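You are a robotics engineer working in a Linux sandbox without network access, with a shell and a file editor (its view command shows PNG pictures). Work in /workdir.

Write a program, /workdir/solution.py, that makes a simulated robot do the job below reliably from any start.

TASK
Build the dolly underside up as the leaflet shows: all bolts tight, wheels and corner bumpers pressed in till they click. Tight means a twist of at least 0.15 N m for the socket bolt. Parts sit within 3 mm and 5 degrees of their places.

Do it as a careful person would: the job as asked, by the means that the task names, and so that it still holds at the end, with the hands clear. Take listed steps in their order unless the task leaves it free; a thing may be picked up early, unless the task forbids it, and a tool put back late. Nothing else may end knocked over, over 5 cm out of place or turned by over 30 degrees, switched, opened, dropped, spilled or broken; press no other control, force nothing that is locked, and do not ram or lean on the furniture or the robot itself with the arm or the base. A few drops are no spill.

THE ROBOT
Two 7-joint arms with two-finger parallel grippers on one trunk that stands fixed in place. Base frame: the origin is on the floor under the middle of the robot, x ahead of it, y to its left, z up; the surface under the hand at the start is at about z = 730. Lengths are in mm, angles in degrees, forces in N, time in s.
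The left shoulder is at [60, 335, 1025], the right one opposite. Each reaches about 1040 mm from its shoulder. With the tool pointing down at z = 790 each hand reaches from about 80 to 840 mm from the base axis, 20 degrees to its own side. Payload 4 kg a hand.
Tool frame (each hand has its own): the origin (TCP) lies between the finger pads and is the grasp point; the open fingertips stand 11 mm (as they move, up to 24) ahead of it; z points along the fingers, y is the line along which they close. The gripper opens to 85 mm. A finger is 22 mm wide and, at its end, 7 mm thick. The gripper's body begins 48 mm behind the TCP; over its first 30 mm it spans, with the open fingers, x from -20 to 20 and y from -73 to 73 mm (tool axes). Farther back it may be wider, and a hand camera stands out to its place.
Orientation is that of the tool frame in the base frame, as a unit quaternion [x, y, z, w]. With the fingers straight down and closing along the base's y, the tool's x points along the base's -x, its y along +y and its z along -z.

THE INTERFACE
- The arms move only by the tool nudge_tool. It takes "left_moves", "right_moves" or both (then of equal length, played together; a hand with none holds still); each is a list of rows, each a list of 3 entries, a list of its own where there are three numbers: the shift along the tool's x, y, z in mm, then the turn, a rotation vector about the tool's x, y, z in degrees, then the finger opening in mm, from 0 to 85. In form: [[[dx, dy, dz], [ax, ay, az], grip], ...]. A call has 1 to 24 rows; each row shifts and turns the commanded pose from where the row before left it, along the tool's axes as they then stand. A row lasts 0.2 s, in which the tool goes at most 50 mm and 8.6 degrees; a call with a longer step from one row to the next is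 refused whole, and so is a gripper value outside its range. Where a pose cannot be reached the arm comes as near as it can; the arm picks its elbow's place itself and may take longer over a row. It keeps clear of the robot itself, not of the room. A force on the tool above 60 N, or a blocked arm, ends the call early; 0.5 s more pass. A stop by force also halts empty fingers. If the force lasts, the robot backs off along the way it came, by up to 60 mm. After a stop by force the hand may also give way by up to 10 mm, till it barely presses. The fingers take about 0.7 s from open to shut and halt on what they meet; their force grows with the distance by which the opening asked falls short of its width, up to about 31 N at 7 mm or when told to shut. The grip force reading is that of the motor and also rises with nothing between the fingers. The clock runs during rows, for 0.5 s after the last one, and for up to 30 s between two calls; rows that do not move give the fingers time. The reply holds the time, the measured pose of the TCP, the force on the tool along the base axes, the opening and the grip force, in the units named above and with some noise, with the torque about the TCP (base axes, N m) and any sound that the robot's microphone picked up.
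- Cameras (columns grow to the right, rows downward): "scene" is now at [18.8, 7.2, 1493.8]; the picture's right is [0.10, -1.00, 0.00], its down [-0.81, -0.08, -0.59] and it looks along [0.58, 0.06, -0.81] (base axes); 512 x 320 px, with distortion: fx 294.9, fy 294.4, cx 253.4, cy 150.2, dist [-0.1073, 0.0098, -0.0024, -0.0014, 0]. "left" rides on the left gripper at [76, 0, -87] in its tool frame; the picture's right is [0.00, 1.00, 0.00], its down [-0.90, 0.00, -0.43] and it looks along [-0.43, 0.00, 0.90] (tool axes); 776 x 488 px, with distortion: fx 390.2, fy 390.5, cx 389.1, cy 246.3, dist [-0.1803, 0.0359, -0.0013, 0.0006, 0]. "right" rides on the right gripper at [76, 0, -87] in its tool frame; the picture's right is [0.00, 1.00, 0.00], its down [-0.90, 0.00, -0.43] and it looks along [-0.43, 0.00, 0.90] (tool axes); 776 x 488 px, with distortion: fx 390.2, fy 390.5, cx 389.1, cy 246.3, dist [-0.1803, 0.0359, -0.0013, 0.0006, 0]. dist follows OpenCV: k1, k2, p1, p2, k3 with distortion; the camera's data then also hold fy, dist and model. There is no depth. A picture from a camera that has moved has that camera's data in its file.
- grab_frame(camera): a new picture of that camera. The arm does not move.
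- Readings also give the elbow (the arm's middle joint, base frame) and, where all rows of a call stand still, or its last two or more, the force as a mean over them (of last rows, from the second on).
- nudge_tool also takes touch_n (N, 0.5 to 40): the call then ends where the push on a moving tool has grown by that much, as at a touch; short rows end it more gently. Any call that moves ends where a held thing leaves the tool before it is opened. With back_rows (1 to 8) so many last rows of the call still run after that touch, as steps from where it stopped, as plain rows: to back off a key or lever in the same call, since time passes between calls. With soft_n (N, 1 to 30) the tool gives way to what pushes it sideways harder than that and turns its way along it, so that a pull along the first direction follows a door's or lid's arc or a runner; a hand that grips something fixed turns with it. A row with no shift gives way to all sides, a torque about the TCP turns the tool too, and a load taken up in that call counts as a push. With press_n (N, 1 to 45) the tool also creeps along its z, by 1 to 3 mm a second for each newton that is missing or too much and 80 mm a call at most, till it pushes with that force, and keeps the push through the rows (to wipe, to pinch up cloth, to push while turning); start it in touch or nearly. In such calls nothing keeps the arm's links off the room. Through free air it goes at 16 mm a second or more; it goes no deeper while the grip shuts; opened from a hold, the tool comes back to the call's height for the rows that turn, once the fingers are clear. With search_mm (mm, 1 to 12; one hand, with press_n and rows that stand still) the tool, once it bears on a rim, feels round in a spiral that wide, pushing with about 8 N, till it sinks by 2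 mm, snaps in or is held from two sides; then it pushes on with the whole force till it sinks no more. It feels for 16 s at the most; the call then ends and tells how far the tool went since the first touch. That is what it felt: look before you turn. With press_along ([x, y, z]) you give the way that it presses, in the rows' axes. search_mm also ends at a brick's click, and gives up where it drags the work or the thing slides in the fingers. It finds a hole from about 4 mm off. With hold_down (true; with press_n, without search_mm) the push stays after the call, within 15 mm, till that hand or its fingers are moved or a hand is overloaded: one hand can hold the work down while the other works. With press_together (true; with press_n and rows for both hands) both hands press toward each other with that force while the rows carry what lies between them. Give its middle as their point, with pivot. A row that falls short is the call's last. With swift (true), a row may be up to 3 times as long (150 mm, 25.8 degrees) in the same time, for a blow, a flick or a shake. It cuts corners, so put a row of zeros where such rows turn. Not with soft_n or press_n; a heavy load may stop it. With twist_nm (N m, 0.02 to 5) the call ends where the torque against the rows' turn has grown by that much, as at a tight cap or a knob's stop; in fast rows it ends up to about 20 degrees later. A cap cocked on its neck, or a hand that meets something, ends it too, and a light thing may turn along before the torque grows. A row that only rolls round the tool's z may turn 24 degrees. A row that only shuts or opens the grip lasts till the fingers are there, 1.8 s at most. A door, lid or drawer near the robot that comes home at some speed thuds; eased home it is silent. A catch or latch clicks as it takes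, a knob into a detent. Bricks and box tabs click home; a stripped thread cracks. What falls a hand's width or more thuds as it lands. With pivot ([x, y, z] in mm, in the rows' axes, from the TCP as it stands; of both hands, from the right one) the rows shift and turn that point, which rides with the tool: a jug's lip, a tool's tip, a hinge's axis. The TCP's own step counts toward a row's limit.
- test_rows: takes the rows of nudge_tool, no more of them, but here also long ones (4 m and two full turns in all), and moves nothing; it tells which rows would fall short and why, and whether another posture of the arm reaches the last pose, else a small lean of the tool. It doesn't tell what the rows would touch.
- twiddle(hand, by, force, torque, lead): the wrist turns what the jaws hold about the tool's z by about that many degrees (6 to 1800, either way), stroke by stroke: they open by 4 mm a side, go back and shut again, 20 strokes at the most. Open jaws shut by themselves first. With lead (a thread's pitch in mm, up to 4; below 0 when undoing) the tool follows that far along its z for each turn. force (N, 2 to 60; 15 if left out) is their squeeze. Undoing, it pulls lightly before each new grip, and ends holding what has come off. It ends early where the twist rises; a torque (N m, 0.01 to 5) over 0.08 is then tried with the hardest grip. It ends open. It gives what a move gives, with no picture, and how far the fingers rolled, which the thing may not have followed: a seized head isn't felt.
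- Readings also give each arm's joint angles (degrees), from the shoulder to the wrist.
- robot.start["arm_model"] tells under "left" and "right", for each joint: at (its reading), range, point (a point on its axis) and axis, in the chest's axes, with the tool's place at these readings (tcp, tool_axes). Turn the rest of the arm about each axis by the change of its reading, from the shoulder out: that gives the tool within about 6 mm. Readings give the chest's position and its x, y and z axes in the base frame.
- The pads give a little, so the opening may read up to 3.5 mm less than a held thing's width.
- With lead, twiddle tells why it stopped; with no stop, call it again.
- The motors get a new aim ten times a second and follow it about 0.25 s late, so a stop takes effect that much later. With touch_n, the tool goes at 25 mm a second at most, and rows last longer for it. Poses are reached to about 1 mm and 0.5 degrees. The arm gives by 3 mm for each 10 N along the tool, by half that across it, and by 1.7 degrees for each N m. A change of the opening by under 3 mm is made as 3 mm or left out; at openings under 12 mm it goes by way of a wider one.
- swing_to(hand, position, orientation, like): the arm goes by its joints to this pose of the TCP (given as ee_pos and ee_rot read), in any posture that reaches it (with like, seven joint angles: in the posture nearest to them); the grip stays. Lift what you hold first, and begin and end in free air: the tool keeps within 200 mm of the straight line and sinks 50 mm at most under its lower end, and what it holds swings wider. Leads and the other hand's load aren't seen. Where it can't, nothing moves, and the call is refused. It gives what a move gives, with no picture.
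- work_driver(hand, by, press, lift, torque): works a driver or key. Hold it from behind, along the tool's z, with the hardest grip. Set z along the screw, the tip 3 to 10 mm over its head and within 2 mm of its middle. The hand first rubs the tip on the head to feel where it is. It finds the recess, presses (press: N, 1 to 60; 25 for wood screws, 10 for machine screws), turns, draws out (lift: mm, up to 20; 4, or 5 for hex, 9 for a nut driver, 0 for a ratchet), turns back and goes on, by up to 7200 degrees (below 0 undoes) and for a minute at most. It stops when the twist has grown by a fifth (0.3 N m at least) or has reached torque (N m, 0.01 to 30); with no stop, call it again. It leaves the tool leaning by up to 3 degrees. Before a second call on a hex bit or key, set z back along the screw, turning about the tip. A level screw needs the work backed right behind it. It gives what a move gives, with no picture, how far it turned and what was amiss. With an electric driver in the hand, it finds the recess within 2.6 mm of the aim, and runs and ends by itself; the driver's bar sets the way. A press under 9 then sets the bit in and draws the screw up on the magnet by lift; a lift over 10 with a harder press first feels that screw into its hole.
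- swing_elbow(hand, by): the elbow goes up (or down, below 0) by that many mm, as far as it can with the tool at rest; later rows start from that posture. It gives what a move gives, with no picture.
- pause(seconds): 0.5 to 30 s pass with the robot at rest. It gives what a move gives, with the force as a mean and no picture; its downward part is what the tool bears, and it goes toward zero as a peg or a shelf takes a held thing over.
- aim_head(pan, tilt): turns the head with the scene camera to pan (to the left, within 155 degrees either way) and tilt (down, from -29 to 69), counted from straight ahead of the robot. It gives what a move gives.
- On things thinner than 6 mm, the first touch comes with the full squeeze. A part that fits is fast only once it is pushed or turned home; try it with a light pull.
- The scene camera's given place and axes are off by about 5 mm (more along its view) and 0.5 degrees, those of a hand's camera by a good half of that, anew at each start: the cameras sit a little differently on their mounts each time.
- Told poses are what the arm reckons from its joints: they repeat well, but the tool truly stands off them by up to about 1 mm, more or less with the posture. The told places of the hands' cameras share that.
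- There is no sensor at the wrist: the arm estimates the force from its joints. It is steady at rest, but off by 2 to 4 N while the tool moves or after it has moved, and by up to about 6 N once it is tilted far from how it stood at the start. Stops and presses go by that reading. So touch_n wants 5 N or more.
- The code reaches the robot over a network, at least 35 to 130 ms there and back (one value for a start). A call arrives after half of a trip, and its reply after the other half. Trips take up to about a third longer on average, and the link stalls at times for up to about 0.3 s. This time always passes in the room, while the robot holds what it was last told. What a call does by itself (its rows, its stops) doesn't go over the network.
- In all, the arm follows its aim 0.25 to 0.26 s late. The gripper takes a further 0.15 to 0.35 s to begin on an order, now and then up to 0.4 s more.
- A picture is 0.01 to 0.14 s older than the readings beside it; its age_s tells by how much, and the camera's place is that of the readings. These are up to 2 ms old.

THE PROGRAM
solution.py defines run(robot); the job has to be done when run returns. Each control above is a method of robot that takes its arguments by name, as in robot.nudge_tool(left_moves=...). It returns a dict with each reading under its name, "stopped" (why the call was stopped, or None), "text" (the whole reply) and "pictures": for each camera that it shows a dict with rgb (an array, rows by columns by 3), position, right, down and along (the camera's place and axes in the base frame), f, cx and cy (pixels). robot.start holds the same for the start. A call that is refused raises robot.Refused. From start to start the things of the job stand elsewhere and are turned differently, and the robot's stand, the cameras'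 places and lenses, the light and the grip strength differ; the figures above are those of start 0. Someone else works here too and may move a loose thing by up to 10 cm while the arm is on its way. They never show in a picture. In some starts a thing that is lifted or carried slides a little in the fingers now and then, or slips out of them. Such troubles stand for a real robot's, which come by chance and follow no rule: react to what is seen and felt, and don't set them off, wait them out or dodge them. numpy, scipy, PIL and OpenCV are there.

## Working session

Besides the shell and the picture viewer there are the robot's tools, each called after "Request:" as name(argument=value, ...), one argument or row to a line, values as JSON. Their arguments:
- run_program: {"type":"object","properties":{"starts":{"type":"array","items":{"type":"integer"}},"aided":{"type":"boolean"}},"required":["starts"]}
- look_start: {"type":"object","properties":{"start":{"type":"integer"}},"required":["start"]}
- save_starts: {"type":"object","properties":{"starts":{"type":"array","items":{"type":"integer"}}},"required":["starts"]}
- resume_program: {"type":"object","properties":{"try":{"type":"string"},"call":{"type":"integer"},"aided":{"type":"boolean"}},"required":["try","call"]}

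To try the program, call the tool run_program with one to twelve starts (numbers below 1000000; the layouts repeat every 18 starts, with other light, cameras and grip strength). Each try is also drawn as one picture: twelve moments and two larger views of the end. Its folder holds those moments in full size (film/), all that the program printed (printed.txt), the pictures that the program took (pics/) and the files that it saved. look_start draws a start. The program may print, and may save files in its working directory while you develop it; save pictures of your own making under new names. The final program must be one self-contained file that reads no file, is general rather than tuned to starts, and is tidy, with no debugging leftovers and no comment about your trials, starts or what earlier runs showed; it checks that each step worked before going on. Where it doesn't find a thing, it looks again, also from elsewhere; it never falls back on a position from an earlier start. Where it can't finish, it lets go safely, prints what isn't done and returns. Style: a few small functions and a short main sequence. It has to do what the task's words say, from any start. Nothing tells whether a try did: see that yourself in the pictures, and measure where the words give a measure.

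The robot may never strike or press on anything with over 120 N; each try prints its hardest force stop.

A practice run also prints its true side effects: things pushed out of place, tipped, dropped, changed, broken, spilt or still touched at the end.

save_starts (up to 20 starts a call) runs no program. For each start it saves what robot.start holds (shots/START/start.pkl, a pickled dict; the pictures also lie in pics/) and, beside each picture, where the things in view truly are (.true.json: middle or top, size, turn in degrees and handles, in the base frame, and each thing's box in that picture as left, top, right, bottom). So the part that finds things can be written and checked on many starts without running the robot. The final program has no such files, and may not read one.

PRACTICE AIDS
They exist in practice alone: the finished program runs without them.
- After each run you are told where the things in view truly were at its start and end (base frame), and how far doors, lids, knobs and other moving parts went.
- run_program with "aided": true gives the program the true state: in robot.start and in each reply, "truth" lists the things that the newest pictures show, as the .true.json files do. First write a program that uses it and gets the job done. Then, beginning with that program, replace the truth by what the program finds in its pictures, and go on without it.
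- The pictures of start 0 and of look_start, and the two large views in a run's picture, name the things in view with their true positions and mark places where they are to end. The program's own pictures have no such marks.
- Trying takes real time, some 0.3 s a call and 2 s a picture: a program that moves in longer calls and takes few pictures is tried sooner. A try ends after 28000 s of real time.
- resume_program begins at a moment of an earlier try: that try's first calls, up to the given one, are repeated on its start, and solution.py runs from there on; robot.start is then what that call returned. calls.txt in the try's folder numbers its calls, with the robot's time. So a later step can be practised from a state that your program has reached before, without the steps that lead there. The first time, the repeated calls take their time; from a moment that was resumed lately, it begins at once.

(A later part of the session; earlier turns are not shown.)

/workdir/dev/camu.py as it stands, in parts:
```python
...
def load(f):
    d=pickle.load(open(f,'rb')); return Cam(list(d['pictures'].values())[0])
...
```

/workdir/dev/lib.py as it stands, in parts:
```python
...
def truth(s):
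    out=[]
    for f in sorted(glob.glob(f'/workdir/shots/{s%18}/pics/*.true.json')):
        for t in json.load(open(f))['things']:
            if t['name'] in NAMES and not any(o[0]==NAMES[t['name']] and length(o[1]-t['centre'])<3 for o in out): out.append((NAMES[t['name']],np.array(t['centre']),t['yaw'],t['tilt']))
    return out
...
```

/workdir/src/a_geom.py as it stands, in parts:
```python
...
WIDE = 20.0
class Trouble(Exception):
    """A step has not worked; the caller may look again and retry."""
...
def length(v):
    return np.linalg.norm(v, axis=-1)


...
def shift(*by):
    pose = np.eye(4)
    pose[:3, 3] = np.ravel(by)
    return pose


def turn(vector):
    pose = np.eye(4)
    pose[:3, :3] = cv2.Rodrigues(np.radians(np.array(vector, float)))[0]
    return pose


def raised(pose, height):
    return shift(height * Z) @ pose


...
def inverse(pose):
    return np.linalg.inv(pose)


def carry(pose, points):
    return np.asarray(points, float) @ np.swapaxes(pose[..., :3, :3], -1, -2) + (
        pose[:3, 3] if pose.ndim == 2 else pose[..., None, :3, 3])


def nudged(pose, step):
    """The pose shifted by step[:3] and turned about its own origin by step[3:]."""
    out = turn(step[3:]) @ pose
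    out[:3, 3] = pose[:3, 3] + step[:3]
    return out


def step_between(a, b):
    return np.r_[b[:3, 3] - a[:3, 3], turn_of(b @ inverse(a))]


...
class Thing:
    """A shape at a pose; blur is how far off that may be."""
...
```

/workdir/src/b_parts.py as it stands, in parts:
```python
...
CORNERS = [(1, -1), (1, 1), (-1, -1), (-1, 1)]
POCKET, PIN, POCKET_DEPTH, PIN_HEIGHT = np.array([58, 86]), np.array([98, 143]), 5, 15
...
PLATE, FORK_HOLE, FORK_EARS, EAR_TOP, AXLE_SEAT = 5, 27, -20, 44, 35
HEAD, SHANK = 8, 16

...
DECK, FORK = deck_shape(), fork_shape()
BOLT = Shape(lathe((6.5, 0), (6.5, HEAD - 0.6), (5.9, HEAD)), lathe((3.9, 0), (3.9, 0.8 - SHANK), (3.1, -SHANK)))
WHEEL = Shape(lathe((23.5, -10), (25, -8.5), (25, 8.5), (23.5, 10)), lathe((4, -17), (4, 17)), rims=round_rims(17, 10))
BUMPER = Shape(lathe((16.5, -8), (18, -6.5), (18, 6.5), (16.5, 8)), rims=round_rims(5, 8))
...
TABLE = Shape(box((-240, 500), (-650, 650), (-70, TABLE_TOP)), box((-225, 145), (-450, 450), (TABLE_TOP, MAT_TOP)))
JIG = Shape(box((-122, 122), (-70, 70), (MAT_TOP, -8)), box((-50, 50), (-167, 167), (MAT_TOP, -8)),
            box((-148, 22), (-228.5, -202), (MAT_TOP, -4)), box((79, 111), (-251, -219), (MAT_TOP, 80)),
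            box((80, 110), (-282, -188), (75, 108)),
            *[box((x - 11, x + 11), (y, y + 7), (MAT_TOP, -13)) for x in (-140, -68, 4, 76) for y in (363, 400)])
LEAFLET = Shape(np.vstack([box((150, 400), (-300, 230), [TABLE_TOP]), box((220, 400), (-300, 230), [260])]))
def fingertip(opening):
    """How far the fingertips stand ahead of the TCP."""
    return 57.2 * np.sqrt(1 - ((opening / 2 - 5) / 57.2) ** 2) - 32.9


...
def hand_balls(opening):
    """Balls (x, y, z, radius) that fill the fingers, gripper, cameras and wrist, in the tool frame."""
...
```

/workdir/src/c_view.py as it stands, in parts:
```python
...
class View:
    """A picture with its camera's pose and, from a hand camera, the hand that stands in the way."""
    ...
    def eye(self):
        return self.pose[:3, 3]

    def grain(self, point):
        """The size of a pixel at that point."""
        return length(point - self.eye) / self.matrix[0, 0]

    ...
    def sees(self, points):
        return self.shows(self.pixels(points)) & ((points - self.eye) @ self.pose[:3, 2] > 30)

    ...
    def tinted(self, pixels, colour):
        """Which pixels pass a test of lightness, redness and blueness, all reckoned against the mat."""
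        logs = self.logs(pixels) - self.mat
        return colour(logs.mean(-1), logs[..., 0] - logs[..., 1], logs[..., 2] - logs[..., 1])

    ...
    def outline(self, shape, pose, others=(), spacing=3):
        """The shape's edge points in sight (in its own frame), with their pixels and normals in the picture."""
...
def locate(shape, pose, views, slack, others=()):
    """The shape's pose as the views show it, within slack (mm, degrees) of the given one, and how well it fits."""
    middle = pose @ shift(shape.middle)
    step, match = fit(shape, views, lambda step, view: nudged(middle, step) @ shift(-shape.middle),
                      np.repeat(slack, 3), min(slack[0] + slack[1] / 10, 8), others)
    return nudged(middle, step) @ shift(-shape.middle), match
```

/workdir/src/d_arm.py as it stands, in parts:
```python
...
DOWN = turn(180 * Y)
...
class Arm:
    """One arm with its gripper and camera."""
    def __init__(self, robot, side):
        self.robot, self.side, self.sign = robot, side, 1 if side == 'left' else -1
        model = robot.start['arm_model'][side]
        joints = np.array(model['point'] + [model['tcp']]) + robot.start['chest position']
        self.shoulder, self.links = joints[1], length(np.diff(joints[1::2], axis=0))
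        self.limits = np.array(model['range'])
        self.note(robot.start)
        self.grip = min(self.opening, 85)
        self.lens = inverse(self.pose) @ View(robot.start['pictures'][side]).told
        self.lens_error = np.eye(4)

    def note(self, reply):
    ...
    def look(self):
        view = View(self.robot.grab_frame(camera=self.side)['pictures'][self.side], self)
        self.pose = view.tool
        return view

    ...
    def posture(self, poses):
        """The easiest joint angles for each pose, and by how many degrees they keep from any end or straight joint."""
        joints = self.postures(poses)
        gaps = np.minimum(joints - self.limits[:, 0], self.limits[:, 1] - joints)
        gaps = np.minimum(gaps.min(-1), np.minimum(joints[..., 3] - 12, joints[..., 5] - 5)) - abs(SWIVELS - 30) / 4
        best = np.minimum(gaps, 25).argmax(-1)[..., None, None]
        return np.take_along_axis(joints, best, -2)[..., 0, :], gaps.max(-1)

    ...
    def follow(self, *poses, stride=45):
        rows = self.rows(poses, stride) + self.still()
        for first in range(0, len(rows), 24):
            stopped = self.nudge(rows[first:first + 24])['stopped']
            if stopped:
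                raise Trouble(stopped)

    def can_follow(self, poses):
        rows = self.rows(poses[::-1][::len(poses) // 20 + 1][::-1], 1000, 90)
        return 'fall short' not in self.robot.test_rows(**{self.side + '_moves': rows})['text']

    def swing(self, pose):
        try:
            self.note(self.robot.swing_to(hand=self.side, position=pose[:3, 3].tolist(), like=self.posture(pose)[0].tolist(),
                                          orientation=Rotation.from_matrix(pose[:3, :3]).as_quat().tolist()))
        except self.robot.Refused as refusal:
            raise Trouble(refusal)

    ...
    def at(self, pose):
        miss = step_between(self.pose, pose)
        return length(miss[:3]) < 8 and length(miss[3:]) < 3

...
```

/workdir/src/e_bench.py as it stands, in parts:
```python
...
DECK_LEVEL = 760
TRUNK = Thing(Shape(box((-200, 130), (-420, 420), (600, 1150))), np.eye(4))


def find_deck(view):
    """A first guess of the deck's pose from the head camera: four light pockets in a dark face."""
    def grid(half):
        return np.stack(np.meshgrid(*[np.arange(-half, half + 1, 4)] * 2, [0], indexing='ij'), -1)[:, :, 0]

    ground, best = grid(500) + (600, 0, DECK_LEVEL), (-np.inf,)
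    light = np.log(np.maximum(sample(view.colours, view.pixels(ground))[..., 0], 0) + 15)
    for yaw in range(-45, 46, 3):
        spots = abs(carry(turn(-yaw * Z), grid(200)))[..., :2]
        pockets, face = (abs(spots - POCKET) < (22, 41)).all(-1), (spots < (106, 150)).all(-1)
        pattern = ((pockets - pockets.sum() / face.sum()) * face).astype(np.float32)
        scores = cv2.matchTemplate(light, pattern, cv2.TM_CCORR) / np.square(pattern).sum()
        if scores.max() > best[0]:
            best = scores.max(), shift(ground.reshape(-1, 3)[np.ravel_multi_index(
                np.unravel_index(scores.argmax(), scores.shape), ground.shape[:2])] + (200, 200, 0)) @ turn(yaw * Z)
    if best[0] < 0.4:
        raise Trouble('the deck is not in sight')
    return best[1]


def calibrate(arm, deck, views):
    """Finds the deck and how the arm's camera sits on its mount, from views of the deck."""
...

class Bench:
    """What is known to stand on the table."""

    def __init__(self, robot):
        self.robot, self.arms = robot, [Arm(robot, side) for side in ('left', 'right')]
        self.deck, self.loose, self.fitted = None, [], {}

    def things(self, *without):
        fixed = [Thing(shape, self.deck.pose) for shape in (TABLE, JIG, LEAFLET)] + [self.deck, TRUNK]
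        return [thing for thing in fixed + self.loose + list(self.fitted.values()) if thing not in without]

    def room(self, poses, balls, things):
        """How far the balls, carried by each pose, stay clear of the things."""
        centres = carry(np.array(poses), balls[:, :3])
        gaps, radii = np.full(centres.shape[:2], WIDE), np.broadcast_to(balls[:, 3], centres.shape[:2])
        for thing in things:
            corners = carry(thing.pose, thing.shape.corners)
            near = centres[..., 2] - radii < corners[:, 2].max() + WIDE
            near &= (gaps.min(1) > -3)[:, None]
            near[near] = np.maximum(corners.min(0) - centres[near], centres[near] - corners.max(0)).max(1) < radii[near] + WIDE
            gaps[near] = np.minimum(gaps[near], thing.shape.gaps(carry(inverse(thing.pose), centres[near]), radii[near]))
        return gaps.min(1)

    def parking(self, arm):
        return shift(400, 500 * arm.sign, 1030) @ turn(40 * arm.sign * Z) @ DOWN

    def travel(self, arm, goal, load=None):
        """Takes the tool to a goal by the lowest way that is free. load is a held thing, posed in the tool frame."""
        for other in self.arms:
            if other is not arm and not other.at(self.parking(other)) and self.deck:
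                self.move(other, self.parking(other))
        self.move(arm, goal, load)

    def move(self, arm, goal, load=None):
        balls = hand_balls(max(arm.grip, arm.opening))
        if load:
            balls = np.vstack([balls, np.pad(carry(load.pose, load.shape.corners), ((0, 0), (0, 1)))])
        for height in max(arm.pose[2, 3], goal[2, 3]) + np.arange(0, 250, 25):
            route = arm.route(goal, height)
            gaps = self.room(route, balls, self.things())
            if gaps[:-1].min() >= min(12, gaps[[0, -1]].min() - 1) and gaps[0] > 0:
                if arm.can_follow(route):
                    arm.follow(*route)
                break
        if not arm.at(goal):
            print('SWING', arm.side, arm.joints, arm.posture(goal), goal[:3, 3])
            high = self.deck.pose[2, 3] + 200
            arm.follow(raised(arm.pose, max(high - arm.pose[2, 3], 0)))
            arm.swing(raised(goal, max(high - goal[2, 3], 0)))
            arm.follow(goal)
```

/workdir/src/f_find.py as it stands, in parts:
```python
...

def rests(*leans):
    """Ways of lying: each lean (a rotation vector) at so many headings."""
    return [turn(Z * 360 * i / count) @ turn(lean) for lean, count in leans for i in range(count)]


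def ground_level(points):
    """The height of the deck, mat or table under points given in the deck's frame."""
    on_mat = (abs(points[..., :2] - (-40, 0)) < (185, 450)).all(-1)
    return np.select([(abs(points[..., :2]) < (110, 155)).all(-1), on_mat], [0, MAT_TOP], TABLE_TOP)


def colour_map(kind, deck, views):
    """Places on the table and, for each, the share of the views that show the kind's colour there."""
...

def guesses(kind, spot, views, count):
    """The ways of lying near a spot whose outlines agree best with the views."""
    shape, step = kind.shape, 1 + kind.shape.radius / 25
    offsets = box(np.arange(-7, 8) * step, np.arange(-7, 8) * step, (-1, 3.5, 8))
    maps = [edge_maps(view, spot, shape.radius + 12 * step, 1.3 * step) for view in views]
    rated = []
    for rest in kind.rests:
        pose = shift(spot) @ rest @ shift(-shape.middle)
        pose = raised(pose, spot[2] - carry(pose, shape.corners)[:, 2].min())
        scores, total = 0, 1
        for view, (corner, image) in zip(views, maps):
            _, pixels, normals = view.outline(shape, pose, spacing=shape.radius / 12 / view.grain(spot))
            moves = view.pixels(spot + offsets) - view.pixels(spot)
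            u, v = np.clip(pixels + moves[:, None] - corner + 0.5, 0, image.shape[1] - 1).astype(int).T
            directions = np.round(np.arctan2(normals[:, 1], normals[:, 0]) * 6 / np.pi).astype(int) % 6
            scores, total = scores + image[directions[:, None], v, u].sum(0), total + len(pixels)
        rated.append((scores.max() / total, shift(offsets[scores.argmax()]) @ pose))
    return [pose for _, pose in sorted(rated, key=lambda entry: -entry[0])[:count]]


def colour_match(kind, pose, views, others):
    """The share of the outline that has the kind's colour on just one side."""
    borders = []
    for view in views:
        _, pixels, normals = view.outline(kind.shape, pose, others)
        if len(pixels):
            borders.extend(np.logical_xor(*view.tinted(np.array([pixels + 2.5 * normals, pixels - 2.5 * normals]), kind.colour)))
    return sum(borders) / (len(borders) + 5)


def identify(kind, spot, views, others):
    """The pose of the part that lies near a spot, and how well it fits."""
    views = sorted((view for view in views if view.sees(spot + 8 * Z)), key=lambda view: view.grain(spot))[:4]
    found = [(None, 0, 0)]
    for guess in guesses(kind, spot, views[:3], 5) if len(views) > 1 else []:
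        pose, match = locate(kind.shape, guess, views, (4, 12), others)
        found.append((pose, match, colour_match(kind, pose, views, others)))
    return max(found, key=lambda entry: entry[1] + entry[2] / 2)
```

```bash
cd /workdir; python3 - <<'E'
s=open('src/f_find.py').read()
a=s.index('def rests'); b=s.index('def ground_level')
s=s[:a]+s[b:]
a=s.index('def colour_match')
s=s[:a]+'''def colour_match(kind, pose, views, others):
    """The share of the outline that is in sight and has the kind's colour on just one side."""
    borders, total = 0, 5
    for view in views:
        _, pixels, normals = view.outline(kind.shape, pose, others)
        total += len(view.outline(kind.shape, pose)[0])
        if len(pixels):
            sides = view.tinted(np.array([pixels + 2.5 * normals, pixels - 2.5 * normals]), kind.colour)
            borders += np.logical_xor(*sides).sum()
    return borders / total


def nearest_views(views, spot):
    return sorted((view for view in views if view.sees(spot)), key=lambda view: view.grain(spot))[:4]


def identify(kind, spot, views, others):
    """The part that lies near a spot, with how sure that is."""
    views = nearest_views(views, spot + 8 * Z)
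    found = [(0, None)]
    for rests in kind.rests if len(views) > 1 else []:
        for guess in guesses(kind.shape, rests, spot, views[:3], 4):
            pose, match = locate(kind.shape, guess, views, (4, 12), others)
            found.append((match + colour_match(kind, pose, views, others) / 2, Thing(kind.shape, pose)))
        if not 0.3 < max(sureness for sureness, _ in found) < kind.sure + 0.1:
            break
    return max(found, key=lambda entry: entry[0])


def search(kind, count, deck, views, others):
    """Up to so many parts of a kind that the views show beside the other things."""
    places, shares = colour_map(kind, deck, views)
    for other in others:
        gaps = other.shape.gaps(carry(inverse(other.pose), places.reshape(-1, 3) + 7 * Z), np.zeros(shares.size))
        shares[gaps.reshape(shares.shape) < other.shape.shade] = 0
    found = []
    for _ in range(14):
        if shares.max() < 0.12 or sum(sureness > kind.sure + 0.12 for sureness, _ in found) >= count:
            break
        spot = places.reshape(-1, 3)[shares.argmax()]
        sureness, part = identify(kind, spot, views, others)
        shares[length(places - spot) < kind.shape.radius * 0.7 + 6] = 0
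        if sureness > kind.sure:
            found = [entry for entry in found if entry[0] > sureness or length(entry[1].middle - part.middle) > kind.shape.radius / 2]
            if all(length(other.middle - part.middle) > kind.shape.radius / 2 for _, other in found):
                found.append((sureness, part))
            shares[length(places - part.middle) < kind.shape.radius + 4] = 0
    return [part for _, part in sorted(found, key=lambda entry: -entry[0])[:count]]
'''
s=s.replace("def guesses(kind, spot, views, count):","def guesses(shape, rests, spot, views, count):").replace("shape, step = kind.shape, 1 + kind.shape.radius / 25","step = 1 + shape.radius / 25").replace("for rest in kind.rests:\n        pose = shift(spot)","for rest in rests:\n        pose = shift(spot)")
s=s.replace("< other.shape.shade] = 0","< (15 if other.shape is WHEEL else 2)] = 0")
open('src/f_find.py','w').write(s)
E
git init -q 2>/dev/null; mv src/e_bench.py src/g_bench.py
cat > src/e_kinds.py <<'E'


# ---------------------------------------------------------------- the four kinds of part

def headings(*leans):
    """Turns: each lean (a rotation vector) at so many headings."""
    return np.array([turn(Z * 360 * i / count) @ turn(lean) for lean, count in leans for i in range(count)])


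class Hold:
    """A way to hold a part: its pose in the tool frame, its width between the pads, and how much worse it is."""

    def __init__(self, pose, width, flaw):
        self.pose, self.width, self.flaw = pose, width, flaw


def holds(point, width, leans, offsets, depths, turned=0 * Z, flaw=0):
    """Holds with the tool leaning about its closing line and a point of the part offset and so deep on the pads."""
    return [Hold(shift(x, 0, fingertip(width) - depth) @ turn((180 + lean) * Y) @ turn(turned) @ shift(-np.array(point)),
                 width, flaw + abs(x) / 7 + (max(depths) - depth) / 3)
            for lean in leans for x in offsets for depth in depths]


class Kind:
    """colour: its test against the mat. rests: ways it may lie, the usual ones first. spins: turns that leave it
    unchanged. seat: its place on the deck, or on the fork if it goes on one. entry: how far it goes in.
    """

    def __init__(self, name, shape, colour, sure, rests, spins, holds, seat, on_fork, entry, push):
        self.name, self.shape, self.colour, self.sure, self.rests, self.spins = name, shape, colour, sure, rests, spins
        self.holds, self.seat, self.on_fork, self.entry, self.push = holds, seat, on_fork, entry, push


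ROUND, BOTH_WAYS = headings((0 * X, 24)), headings((0 * X, 24), (180 * X, 24))
DISC_RESTS = [headings((0 * X, 1), (25 * X, 8), (50 * X, 12), (85 * X, 12))]
FORKS = Kind(
    'fork', FORK, lambda light, red, blue: (red + blue > 0.075) & (abs(red - blue + 0.03) < 0.1) & (light > -0.8), 0.52,
    [headings((0 * X, 30)), headings((99 * X, 20), (-99 * X, 20), (-104 * Y, 20), (139 * Y, 20), (25 * Y, 20), (-25 * Y, 20))],
    headings((0 * X, 1)),
    [hold for turned in (0, 180) for hold in holds((FORK_EARS, 0, 28), 31.2, range(-60, 61, 10), [0], [13, 10], turned * Z)],
    lambda corner: shift(*POCKET * corner, -POCKET_DEPTH) @ turn(-90 * corner[1] * Z), False, POCKET_DEPTH, 12)
BOLTS = Kind(
    'bolt', BOLT, lambda light, red, blue: (light < -1) & (red < 0.3), 0.66,
    [headings((78 * X, 20), (45 * X, 10), (115 * X, 12), (0 * X, 1), (180 * X, 1))], ROUND,
    holds((0, 0, HEAD / 2), 13, range(-65, 66, 10), (-7.5, -6, -3, 0, 3, 6, 7.5), [3.8, 2.8]),
    lambda corner: shift(FORK_HOLE, 0, PLATE + THREAD), True, SHANK - THREAD, 8)
WHEELS = Kind(
    'wheel', WHEEL, lambda light, red, blue: red > 0.55, 0.75, DISC_RESTS, BOTH_WAYS,
    holds((0, 0, 0), 50, range(-90, 91, 10), (-3, 0, 3), [9, 6]),
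    lambda corner: shift(FORK_EARS, 0, AXLE_SEAT) @ turn(90 * X), True, EAR_TOP - AXLE_SEAT + 25, 25)
BUMPERS = Kind(
    'bumper', BUMPER, lambda light, red, blue: blue < -0.45, 0.7, DISC_RESTS, BOTH_WAYS,
    holds((0, 0, 0), 34, range(-50, 51, 10), (-6, -3, 0, 3, 6), [5.5, 3.5]),
    lambda corner: shift(*PIN * corner, 8), False, PIN_HEIGHT, 14)
KINDS = [FORKS, BOLTS, WHEELS, BUMPERS]
E
sed -i 's/^HEAD, SHANK = 8, 16/HEAD, SHANK, THREAD, PITCH = 8, 16, 7, 1.25/' src/b_parts.py
python3 - <<'E'
s=open('/workdir/src/g_bench.py').read()
a=s.index('class Bench')
s=s[:a]+'''class Bench:
    """The arms, and what is known to stand on the table."""

    def __init__(self, robot):
        self.robot, self.arms = robot, [Arm(robot, side) for side in ('left', 'right')]
        self.deck, self.loose, self.fitted, self.done = None, [], {}, set()

    def fixtures(self, *shapes):
        return [Thing(shape, self.deck.pose) for shape in shapes]

    def parts(self, *without):
        return [thing for thing in self.loose + list(self.fitted.values()) if thing not in without]

    def obstacles(self, *without):
        return self.fixtures(TABLE, DECK, JIG, LEAFLET) + [TRUNK] + self.parts(*without)

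    def screens(self, spot, *without):
        """The things that may hide what lies at a spot."""
        return self.fixtures(JIG) + [thing for thing in self.parts(*without) if length(thing.middle - spot) < 170]

    def base(self, kind, corner):
        return self.fitted[FORKS, corner] if kind.on_fork else self.deck

    def seat(self, kind, corner):
        return self.base(kind, corner).pose @ kind.seat(corner)

    def parking(self, arm):
        return shift(400, 500 * arm.sign, 1030) @ turn(40 * arm.sign * Z) @ DOWN

    def travel(self, arm, goal):
        """Takes the tool to a goal, with the other arm out of the way."""
        for other in self.arms:
            if other is not arm and not other.at(self.parking(other)):
                self.move(other, self.parking(other))
        self.move(arm, goal)

    def move(self, arm, goal):
        """Goes by the lowest way that is free, or high up by the joints where the arm can't follow that way."""
        balls = hand_balls(max(arm.grip, arm.opening))
        if arm.load:
            balls = np.vstack([balls, np.pad(carry(arm.load.pose, arm.load.shape.corners), ((0, 0), (0, 1)))])
        for height in max(arm.pose[2, 3], goal[2, 3]) + np.arange(0, 250, 20):
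            route = arm.route(goal, height)
            gaps = room(route[:-1], balls, self.obstacles())
            if len(route) < 4 or gaps.min() >= 10:
                if len(route) < 4 or arm.can_follow(route):
                    arm.follow(*route)
                break
        if not arm.at(goal):
            high = self.deck.pose[2, 3] + 200
            arm.follow(raised(arm.pose, max(high - arm.pose[2, 3], 0)))
            arm.swing(raised(goal, max(high - goal[2, 3], 0)))
            arm.follow(goal)

    def tour(self, arm, stations, jitter=0):
        """Pictures from stations over the deck: place (mirrored for the right arm), heading and lean."""
        views, arm.grip = [], 85
        for x, y, z, heading, lean in stations:
            goal = self.deck.pose @ shift(x - jitter, (y + jitter) * arm.sign, z) @ turn(heading * arm.sign * Z) @ DOWN @ turn(lean * Y)
            if arm.posture(goal)[1] > 3:
                self.travel(arm, goal)
                views.append(arm.look())
        return views

    def set_up(self):
        """Finds the deck, calibrates both hand cameras on it, and finds the parts."""
        for arm in self.arms:
            arm.swing(self.parking(arm))
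        self.deck, views = Thing(DECK, find_deck(View(self.robot.grab_frame(camera='scene')['pictures']['scene']))), []
        decks = []
        for arm in self.arms:
            seen = self.tour(arm, STATIONS)
            self.deck.pose, match = calibrate(arm, self.deck.pose, seen[3:])
            for view in seen:
                view.pose = view.told @ arm.lens_error
            if match < 0.35:
                raise Trouble('the deck was not recognised')
            views += seen
            decks.append(self.deck.pose)
        self.deck.pose = nudged(decks[0], step_between(*decks) / 2)
        self.take_stock(views)

    def survey(self, jitter):
        self.take_stock([view for arm in self.arms for view in self.tour(arm, STATIONS[:7], jitter)])

    def take_stock(self, views):
        self.loose = []
        for kind in (WHEELS, BUMPERS, FORKS, BOLTS):
            missing = sum((kind, corner) not in self.fitted for corner in CORNERS)
            if missing:
                self.loose += search(kind, missing, self.deck.pose, views, self.fixtures(JIG, DECK) + self.parts())
'''
s=s.replace('''def find_deck''','''STATIONS = [(25, 370, 185, 60, -5), (-25, 370, 200, 90, -5), (-80, 420, 170, 110, 25), (-100, 190, 205, 0, 10),
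            (-110, 50, 180, 0, -5), (-70, 0, 130, 0, -30), (-40, 70, 140, 75, 25), (-20, 20, 160, 160, 25)]


def room(poses, balls, things):
    """How far the balls, carried by each pose, stay clear of the things."""
    centres = carry(np.array(poses), balls[:, :3])
    gaps, radii = np.full(centres.shape[:2], WIDE), np.broadcast_to(balls[:, 3], centres.shape[:2])
    for thing in things:
        corners = carry(thing.pose, thing.shape.corners)
        near = (centres[..., 2] - radii < corners[:, 2].max() + WIDE) & (gaps.min(1) > -3)[:, None]
        near[near] = np.maximum(corners.min(0) - centres[near], centres[near] - corners.max(0)).max(1) < radii[near] + WIDE
        gaps[near] = np.minimum(gaps[near], thing.shape.gaps(carry(inverse(thing.pose), centres[near]), radii[near]))
    return gaps.min(1)


def find_deck''',1).replace("np.eye(4))\n\n\nSTATIONS","np.eye(4))\nSTATIONS")
open('/workdir/src/g_bench.py','w').write(s)
s=open('/workdir/src/d_arm.py').read()
s=s.replace("        self.lens_error = np.eye(4)\n","        self.lens_error, self.load = np.eye(4), None\n")
open('/workdir/src/d_arm.py','w').write(s)
E
cat > dev/t7.py <<'E'
exec(open('/workdir/dev/lib.py').read())
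for s in map(int,sys.argv[1:]):
  B,V=survey(s); TR=truth(s); t=time.time(); B.take_stock(V); line=''
  for p in B.loose:
    k=[k.name for k in KINDS if k.shape is p.shape][0]; d=min(length(x[1]-p.middle) for x in TR if x[0]==k); line+=f' {k[:2]}{d:.1f}'
  print(s,len(B.loose),line,f'{time.time()-t:.0f}s'); pickle.dump([(next(k.name for k in KINDS if k.shape is p.shape),p.pose) for p in B.loose],open(f'view/loose{s}.pkl','wb'))
E
python3 dev/t7.py 0 1 2 3 4 5 > view/o1.txt & python3 dev/t7.py 6 7 8 9 10 15 > view/o2.txt; wait; cat view/o1.txt view/o2.txt
```

```text
0 16  wh1.3 wh0.9 wh1.1 wh0.8 bu0.6 bu0.9 bu0.4 bu0.5 fo1.3 fo1.7 fo1.3 fo1.5 bo0.7 bo0.8 bo0.6 bo1.0 15s
1 16  wh0.5 wh1.1 wh0.4 wh0.9 bu0.6 bu0.8 bu1.2 bu1.2 fo1.5 fo0.9 fo1.4 fo1.6 bo0.5 bo0.5 bo0.3 bo0.9 16s
2 16  wh0.4 wh1.3 wh1.1 wh1.4 bu0.5 bu0.6 bu1.2 bu1.5 fo1.1 fo0.5 fo0.9 fo0.3 bo0.9 bo1.0 bo1.0 bo0.5 16s
3 16  wh0.6 wh0.7 wh1.0 wh1.0 bu1.0 bu0.8 bu1.1 bu1.0 fo1.4 fo1.2 fo0.9 fo1.2 bo0.4 bo0.4 bo1.0 bo1.1 14s
4 16  wh0.2 wh1.0 wh0.5 wh1.7 bu1.0 bu1.2 bu1.1 bu1.2 fo1.3 fo1.1 fo1.5 fo0.6 bo0.3 bo1.7 bo0.5 bo1.3 15s
5 16  wh0.8 wh0.4 wh0.3 wh0.5 bu1.4 bu1.3 bu1.2 bu1.1 fo0.9 fo0.6 fo1.3 fo0.6 bo1.4 bo1.2 bo1.2 bo1.4 14s
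6 16  wh1.4 wh1.2 wh1.3 wh1.2 bu2.3 bu1.3 bu1.6 bu1.9 fo2.3 fo1.4 fo1.1 fo1.2 bo2.3 bo2.6 bo2.5 bo529.4 19s
7 16  wh0.9 wh1.0 wh0.9 wh1.0 bu1.1 bu1.3 bu1.3 bu0.4 fo1.2 fo1.9 fo0.9 fo1.0 bo1.5 bo1.9 bo2.6 bo1.0 16s
8 16  wh1.6 wh1.4 wh1.0 wh2.0 bu1.4 bu1.6 bu1.4 bu1.3 fo1.1 fo1.7 fo1.1 fo0.9 bo1.4 bo1.2 bo6.8 bo1.8 15s
9 16  wh1.8 wh1.4 wh231.8 wh0.8 bu0.9 bu0.7 bu1.6 bu0.8 fo1.7 fo1.5 fo2.3 fo3.8 bo3.8 bo1.1 bo0.8 bo1.7 32s
10 16  wh0.8 wh0.4 wh1.7 wh0.7 bu1.0 bu1.7 bu1.2 bu1.1 fo1.4 fo1.6 fo1.2 fo1.5 bo1.7 bo0.9 bo1.9 bo2.1 13s
15 16  wh1.1 wh1.8 wh2.0 wh1.2 bu1.7 bu1.8 bu1.2 bu1.5 fo0.9 fo1.0 fo1.4 fo1.0 bo0.6 bo7.3 bo1.4 bo1.4 17s
```

```bash
cd /workdir && wc -l src/*.py dev/*.py && cat src/a_geom.py src/b_parts.py
```

```text
  171 src/a_geom.py
   78 src/b_parts.py
  131 src/c_view.py
  134 src/d_arm.py
   55 src/e_kinds.py
  107 src/f_find.py
  146 src/g_bench.py
   42 dev/base0.py
   49 dev/base1.py
   50 dev/cal1.py
   33 dev/camu.py
   17 dev/e1.py
   26 dev/e2.py
   17 dev/e3.py
   22 dev/e4.py
   30 dev/e5.py
   11 dev/e6.py
   20 dev/e7.py
   29 dev/e8.py
   25 dev/e9.py
   19 dev/kin1.py
   48 dev/lib.py
   11 dev/m1.py
   18 dev/sheet.py
   15 dev/show.py
    7 dev/sv.py
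   30 dev/t1.py
    8 dev/t2.py
    8 dev/t3.py
   27 dev/t4.py
   17 dev/t5.py
   20 dev/t6.py
    6 dev/t7.py
   21 dev/t8.py
   50 dev/v0.py
 1498 total
"""Builds the dolly as its leaflet shows: forks, bolts, wheels, then corner bumpers.

Lengths are in mm and angles in degrees. A pose is a 4x4 matrix, in the base frame unless told otherwise.
"""
import itertools

import cv2
import numpy as np
from scipy.optimize import least_squares
from scipy.spatial import ConvexHull
from scipy.spatial.transform import Rotation

X, Y, Z = np.eye(3)
WIDE = 20.0


class Trouble(Exception):
    """A step has not worked; the caller may look again and retry."""


# ---------------------------------------------------------------- geometry

def unit(v):
    return v / np.maximum(np.linalg.norm(v, axis=-1, keepdims=True), 1e-9)


def length(v):
    return np.linalg.norm(v, axis=-1)


def angle(a, b):
    return np.degrees(np.arccos(np.clip(unit(a) @ unit(b), -1, 1)))


def shift(*by):
    pose = np.eye(4)
    pose[:3, 3] = np.ravel(by)
    return pose


def turn(vector):
    pose = np.eye(4)
    pose[:3, :3] = cv2.Rodrigues(np.radians(np.array(vector, float)))[0]
    return pose


def raised(pose, height):
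    return shift(height * Z) @ pose


def turn_of(pose):
    return Rotation.from_matrix(pose[..., :3, :3]).as_rotvec(degrees=True)


def frame(origin, z, y=None):
    """The pose at origin with the given z axis and a y axis as near to y as can be."""
    z = unit(np.array(z, float))
    x = unit(np.cross(np.eye(3)[np.argmin(abs(z))] if y is None else y, z))
    pose = shift(origin)
    pose[:3, :3] = np.c_[x, np.cross(z, x), z]
    return pose


def inverse(pose):
    return np.linalg.inv(pose)


def carry(pose, points):
    return np.asarray(points, float) @ np.swapaxes(pose[..., :3, :3], -1, -2) + (
        pose[:3, 3] if pose.ndim == 2 else pose[..., None, :3, 3])


def nudged(pose, step):
    """The pose shifted by step[:3] and turned about its own origin by step[3:]."""
    out = turn(step[3:]) @ pose
    out[:3, 3] = pose[:3, 3] + step[:3]
    return out


def step_between(a, b):
    return np.r_[b[:3, 3] - a[:3, 3], turn_of(b @ inverse(a))]


def ring(radius, z, centre=(0, 0), corners=32):
    a = np.arange(corners) * 2 * np.pi / corners
    return np.c_[centre[0] + radius * np.cos(a), centre[1] + radius * np.sin(a), np.full(corners, z)]


def box(x, y, z):
    return np.array(list(itertools.product(x, y, z)), float)


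def lathe(*profile, centre=(0, 0)):
    return np.vstack([ring(radius, z, centre) for radius, z in profile])


def slab(half_x, half_y, radius, z):
    corners = box((radius - half_x, half_x - radius), (radius - half_y, half_y - radius), z)
    return (corners[:, None] + ring(radius, 0, corners=12)).reshape(-1, 3)


def rim(points, facing):
    """Edge rows (start, end, two face normals) for the rim of a recess; points run anticlockwise."""
    ends = np.roll(points, -1, 0)
    up = np.tile(facing, (len(points), 1))
    return np.stack([points, ends, up, unit(np.cross(Z, ends - points))], 1)


class Shape:
    """A rigid body made of convex pieces, with the edges that a camera can see of it."""

    def __init__(self, *pieces, rims=()):
        self.corners = np.vstack(pieces)
        self.pieces, self.planes, edges = pieces, [], list(rims)
        bevels = unit(np.delete(box(*[(-1, 0, 1)] * 3), 13, 0))
        for points in pieces:
            hull = ConvexHull(points)
            planes = np.vstack([hull.equations, np.c_[bevels, -(points @ bevels.T).max(0)]])
            self.planes.append(np.unique(planes.round(4), axis=0))
            normals = hull.equations[:, :3]
            edges.append([[*points[np.delete(hull.simplices[i], k)], normals[i], normals[j]]
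                          for i, row in enumerate(hull.neighbors) for k, j in enumerate(row)
                          if i < j and normals[i] @ normals[j] < 0.9999])
        self.edges = np.concatenate(edges)
        self.middle = (self.corners.min(0) + self.corners.max(0)) / 2
        self.radius = length(self.corners - self.middle).max()

    def gaps(self, centres, radii):
        """How far balls stay clear of the body, up to WIDE; below zero where they cut into it."""
        gaps = np.full(len(centres), WIDE)
        for points, planes in zip(self.pieces, self.planes):
            near = np.maximum(points.min(0) - centres, centres - points.max(0)).max(1) - radii < gaps
            gaps[near] = np.minimum(gaps[near], (centres[near] @ planes[:, :3].T + planes[:, 3]).max(1) - radii[near])
        return gaps

    def hides(self, points, eye, grown=-0.15):
        """Which points the body, grown by so much, hides from an eye."""
        hidden = np.zeros(len(points), bool)
        for planes in self.planes:
            near = points @ planes[:, :3].T + planes[:, 3] - grown
            rate = planes[:, :3] @ eye + planes[:, 3] - grown - near
            cut = -near / np.where(abs(rate) < 1e-9, 1e-9, rate)
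            enter = np.where(rate < 0, cut, 0).max(1).clip(0)
            hidden |= enter < np.where(rate >= 0, cut, 1).min(1)
        return hidden

    def outline(self, eye, spacing, creases=True):
        """Points and tangents along the edges seen from an eye in the body's own frame."""
        start, end, first, second = np.moveaxis(self.edges, 1, 0)
        front = [np.sum(normal * (eye - start), 1) > 0 for normal in (first, second)]
        sharp = np.sum(first * second, 1) < (0.5 if creases else -2)
        seen = (front[0] != front[1]) | (front[0] & sharp)
        start, along = start[seen], (end - start)[seen]
        total = np.r_[0, np.cumsum(length(along))]
        marks = np.arange(spacing / 2, total[-1], spacing)
        index = np.searchsorted(total, marks) - 1
        tangents = unit(along[index])
        points = start[index] + tangents * (marks - total[index])[:, None]
        free = ~self.hides(points, eye)
        return points[free], tangents[free]


class Thing:
    """A shape at a pose; blur is how far off that may be."""

    def __init__(self, shape, pose, blur=0.8):
        self.shape, self.pose, self.blur = shape, pose, blur

    @property
    def middle(self):
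        return carry(self.pose, self.shape.middle)


# ---------------------------------------------------------------- what the kit and the hand look like

CORNERS = [(1, -1), (1, 1), (-1, -1), (-1, 1)]
POCKET, PIN, POCKET_DEPTH, PIN_HEIGHT = np.array([58, 86]), np.array([98, 143]), 5, 15
DECK_THICK, MAT_THICK = 18, 12
PLATE, FORK_HOLE, FORK_EARS, EAR_TOP, AXLE_SEAT = 5, 27, -20, 44, 35
HEAD, SHANK, THREAD, PITCH = 8, 16, 7, 1.25


def fork_shape():
    """Origin under the plate's middle, x toward the bolt hole, z up along the ears."""
    pieces, slot = [slab(41, 22, 3, (0, PLATE))], 32
    for y in ((12, 15.6), (-12, -15.6)):
        pieces.append(np.vstack([box((-38, -2), y, [PLATE]), box((-32.5, -7.5), y, [slot])]))
        for s in (1, -1):
            pieces.append(np.vstack([box(FORK_EARS + s * np.array([4.6, 12.5]), y, [slot]),
                                     box(FORK_EARS + s * np.array([4.6, 10]), y, [EAR_TOP])]))
    shape = Shape(*pieces, rims=[rim(ring(4.7, PLATE, (FORK_HOLE, 0)), Z)])
    shape.edges = shape.edges[(shape.edges[:, :2, 2] != slot).any(1)]
    return shape


def deck_shape():
    """Origin in the middle of the upper face, y along its length."""
    rims, pins = [], []
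    for corner in CORNERS:
        x, y = POCKET * corner
        rims.append(rim(np.array([[x + 22.8 * a, y + 41.8 * b, 0] for a, b in ((1, 1), (-1, 1), (-1, -1), (1, -1))]), Z))
        hole = rim(ring(4, -POCKET_DEPTH, (x, y - FORK_HOLE * corner[1])), Z)
        hole[:, 3] = -Z
        rims.append(hole)
        pins.append(lathe((5, 0), (5, PIN_HEIGHT - 1), (4, PIN_HEIGHT), centre=PIN * corner))
    return Shape(slab(110, 155, 12, (-DECK_THICK, 0)), *pins, rims=rims)


def round_rims(radius, height):
    return [rim(ring(radius, s * height), s * Z) for s in (1, -1)]


DECK, FORK = deck_shape(), fork_shape()
BOLT = Shape(lathe((6.5, 0), (6.5, HEAD - 0.6), (5.9, HEAD)), lathe((3.9, 0), (3.9, 0.8 - SHANK), (3.1, -SHANK)))
WHEEL = Shape(lathe((23.5, -10), (25, -8.5), (25, 8.5), (23.5, 10)), lathe((4, -17), (4, 17)), rims=round_rims(17, 10))
BUMPER = Shape(lathe((16.5, -8), (18, -6.5), (18, 6.5), (16.5, 8)), rims=round_rims(5, 8))

TABLE_TOP, MAT_TOP = -DECK_THICK - MAT_THICK, -DECK_THICK
TABLE = Shape(box((-240, 500), (-650, 650), (-70, TABLE_TOP)), box((-225, 145), (-450, 450), (TABLE_TOP, MAT_TOP)))
JIG = Shape(box((-122, 122), (-70, 70), (MAT_TOP, -8)), box((-50, 50), (-167, 167), (MAT_TOP, -8)),
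            box((-148, 22), (-228.5, -202), (MAT_TOP, -4)), box((79, 111), (-251, -219), (MAT_TOP, 80)),
            box((80, 110), (-282, -188), (75, 108)),
            *[box((x - 11, x + 11), (y, y + 7), (MAT_TOP, -13)) for x in (-140, -68, 4, 76) for y in (363, 400)])
LEAFLET = Shape(np.vstack([box((150, 400), (-300, 230), [TABLE_TOP]), box((220, 400), (-300, 230), [260])]))


def fingertip(opening):
    """How far the fingertips stand ahead of the TCP."""
    return 57.2 * np.sqrt(1 - ((opening / 2 - 5) / 57.2) ** 2) - 32.9


def chain(start, end, radius, count):
    return np.c_[np.linspace(start, end, count), np.full(count, radius)]


def hand_balls(opening):
    """Balls (x, y, z, radius) that fill the fingers, gripper, cameras and wrist, in the tool frame."""
    y, tip = opening / 2, fingertip(opening)
    knuckle = (54 + opening / 25, -64 - opening / 4)
    side = [chain((x, y + 3.5, tip - 3.5), (x, y + 3.5, tip - 34), 3.5, 7) for x in (-7.5, -2.5, 2.5, 7.5)]
    side += [chain((x, y + 1, tip - 1), (x, y + 6, tip - 1), 1, 2) for x in (-10, 10)]
    side += [chain((x, y + 9, tip - 10), (x, y + 11, tip - 36), 5, 5) for x in (-3, 3)]
    for x in (-7, 7):
        side += [chain((x, y + 21, tip - 48), (x, *knuckle), 12, 5),
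                 chain((1.5 * x, y + 7, tip - 46), (1.5 * x, 15, -72), 9, 5)]
    side += [chain((0, 22, -68), (0, 24, -90), 23, 2), chain((35, 30, -150), (52, 30, -150), 20, 2)]
    side = np.vstack(side)
    return np.vstack([side, side * (1, -1, 1, 1), [(0, 0, -70, 22), (52, 0, -150, 20), (80, 0, -95, 25)],
                      chain((0, 0, -118), (0, 0, -330), 45, 7)])
```

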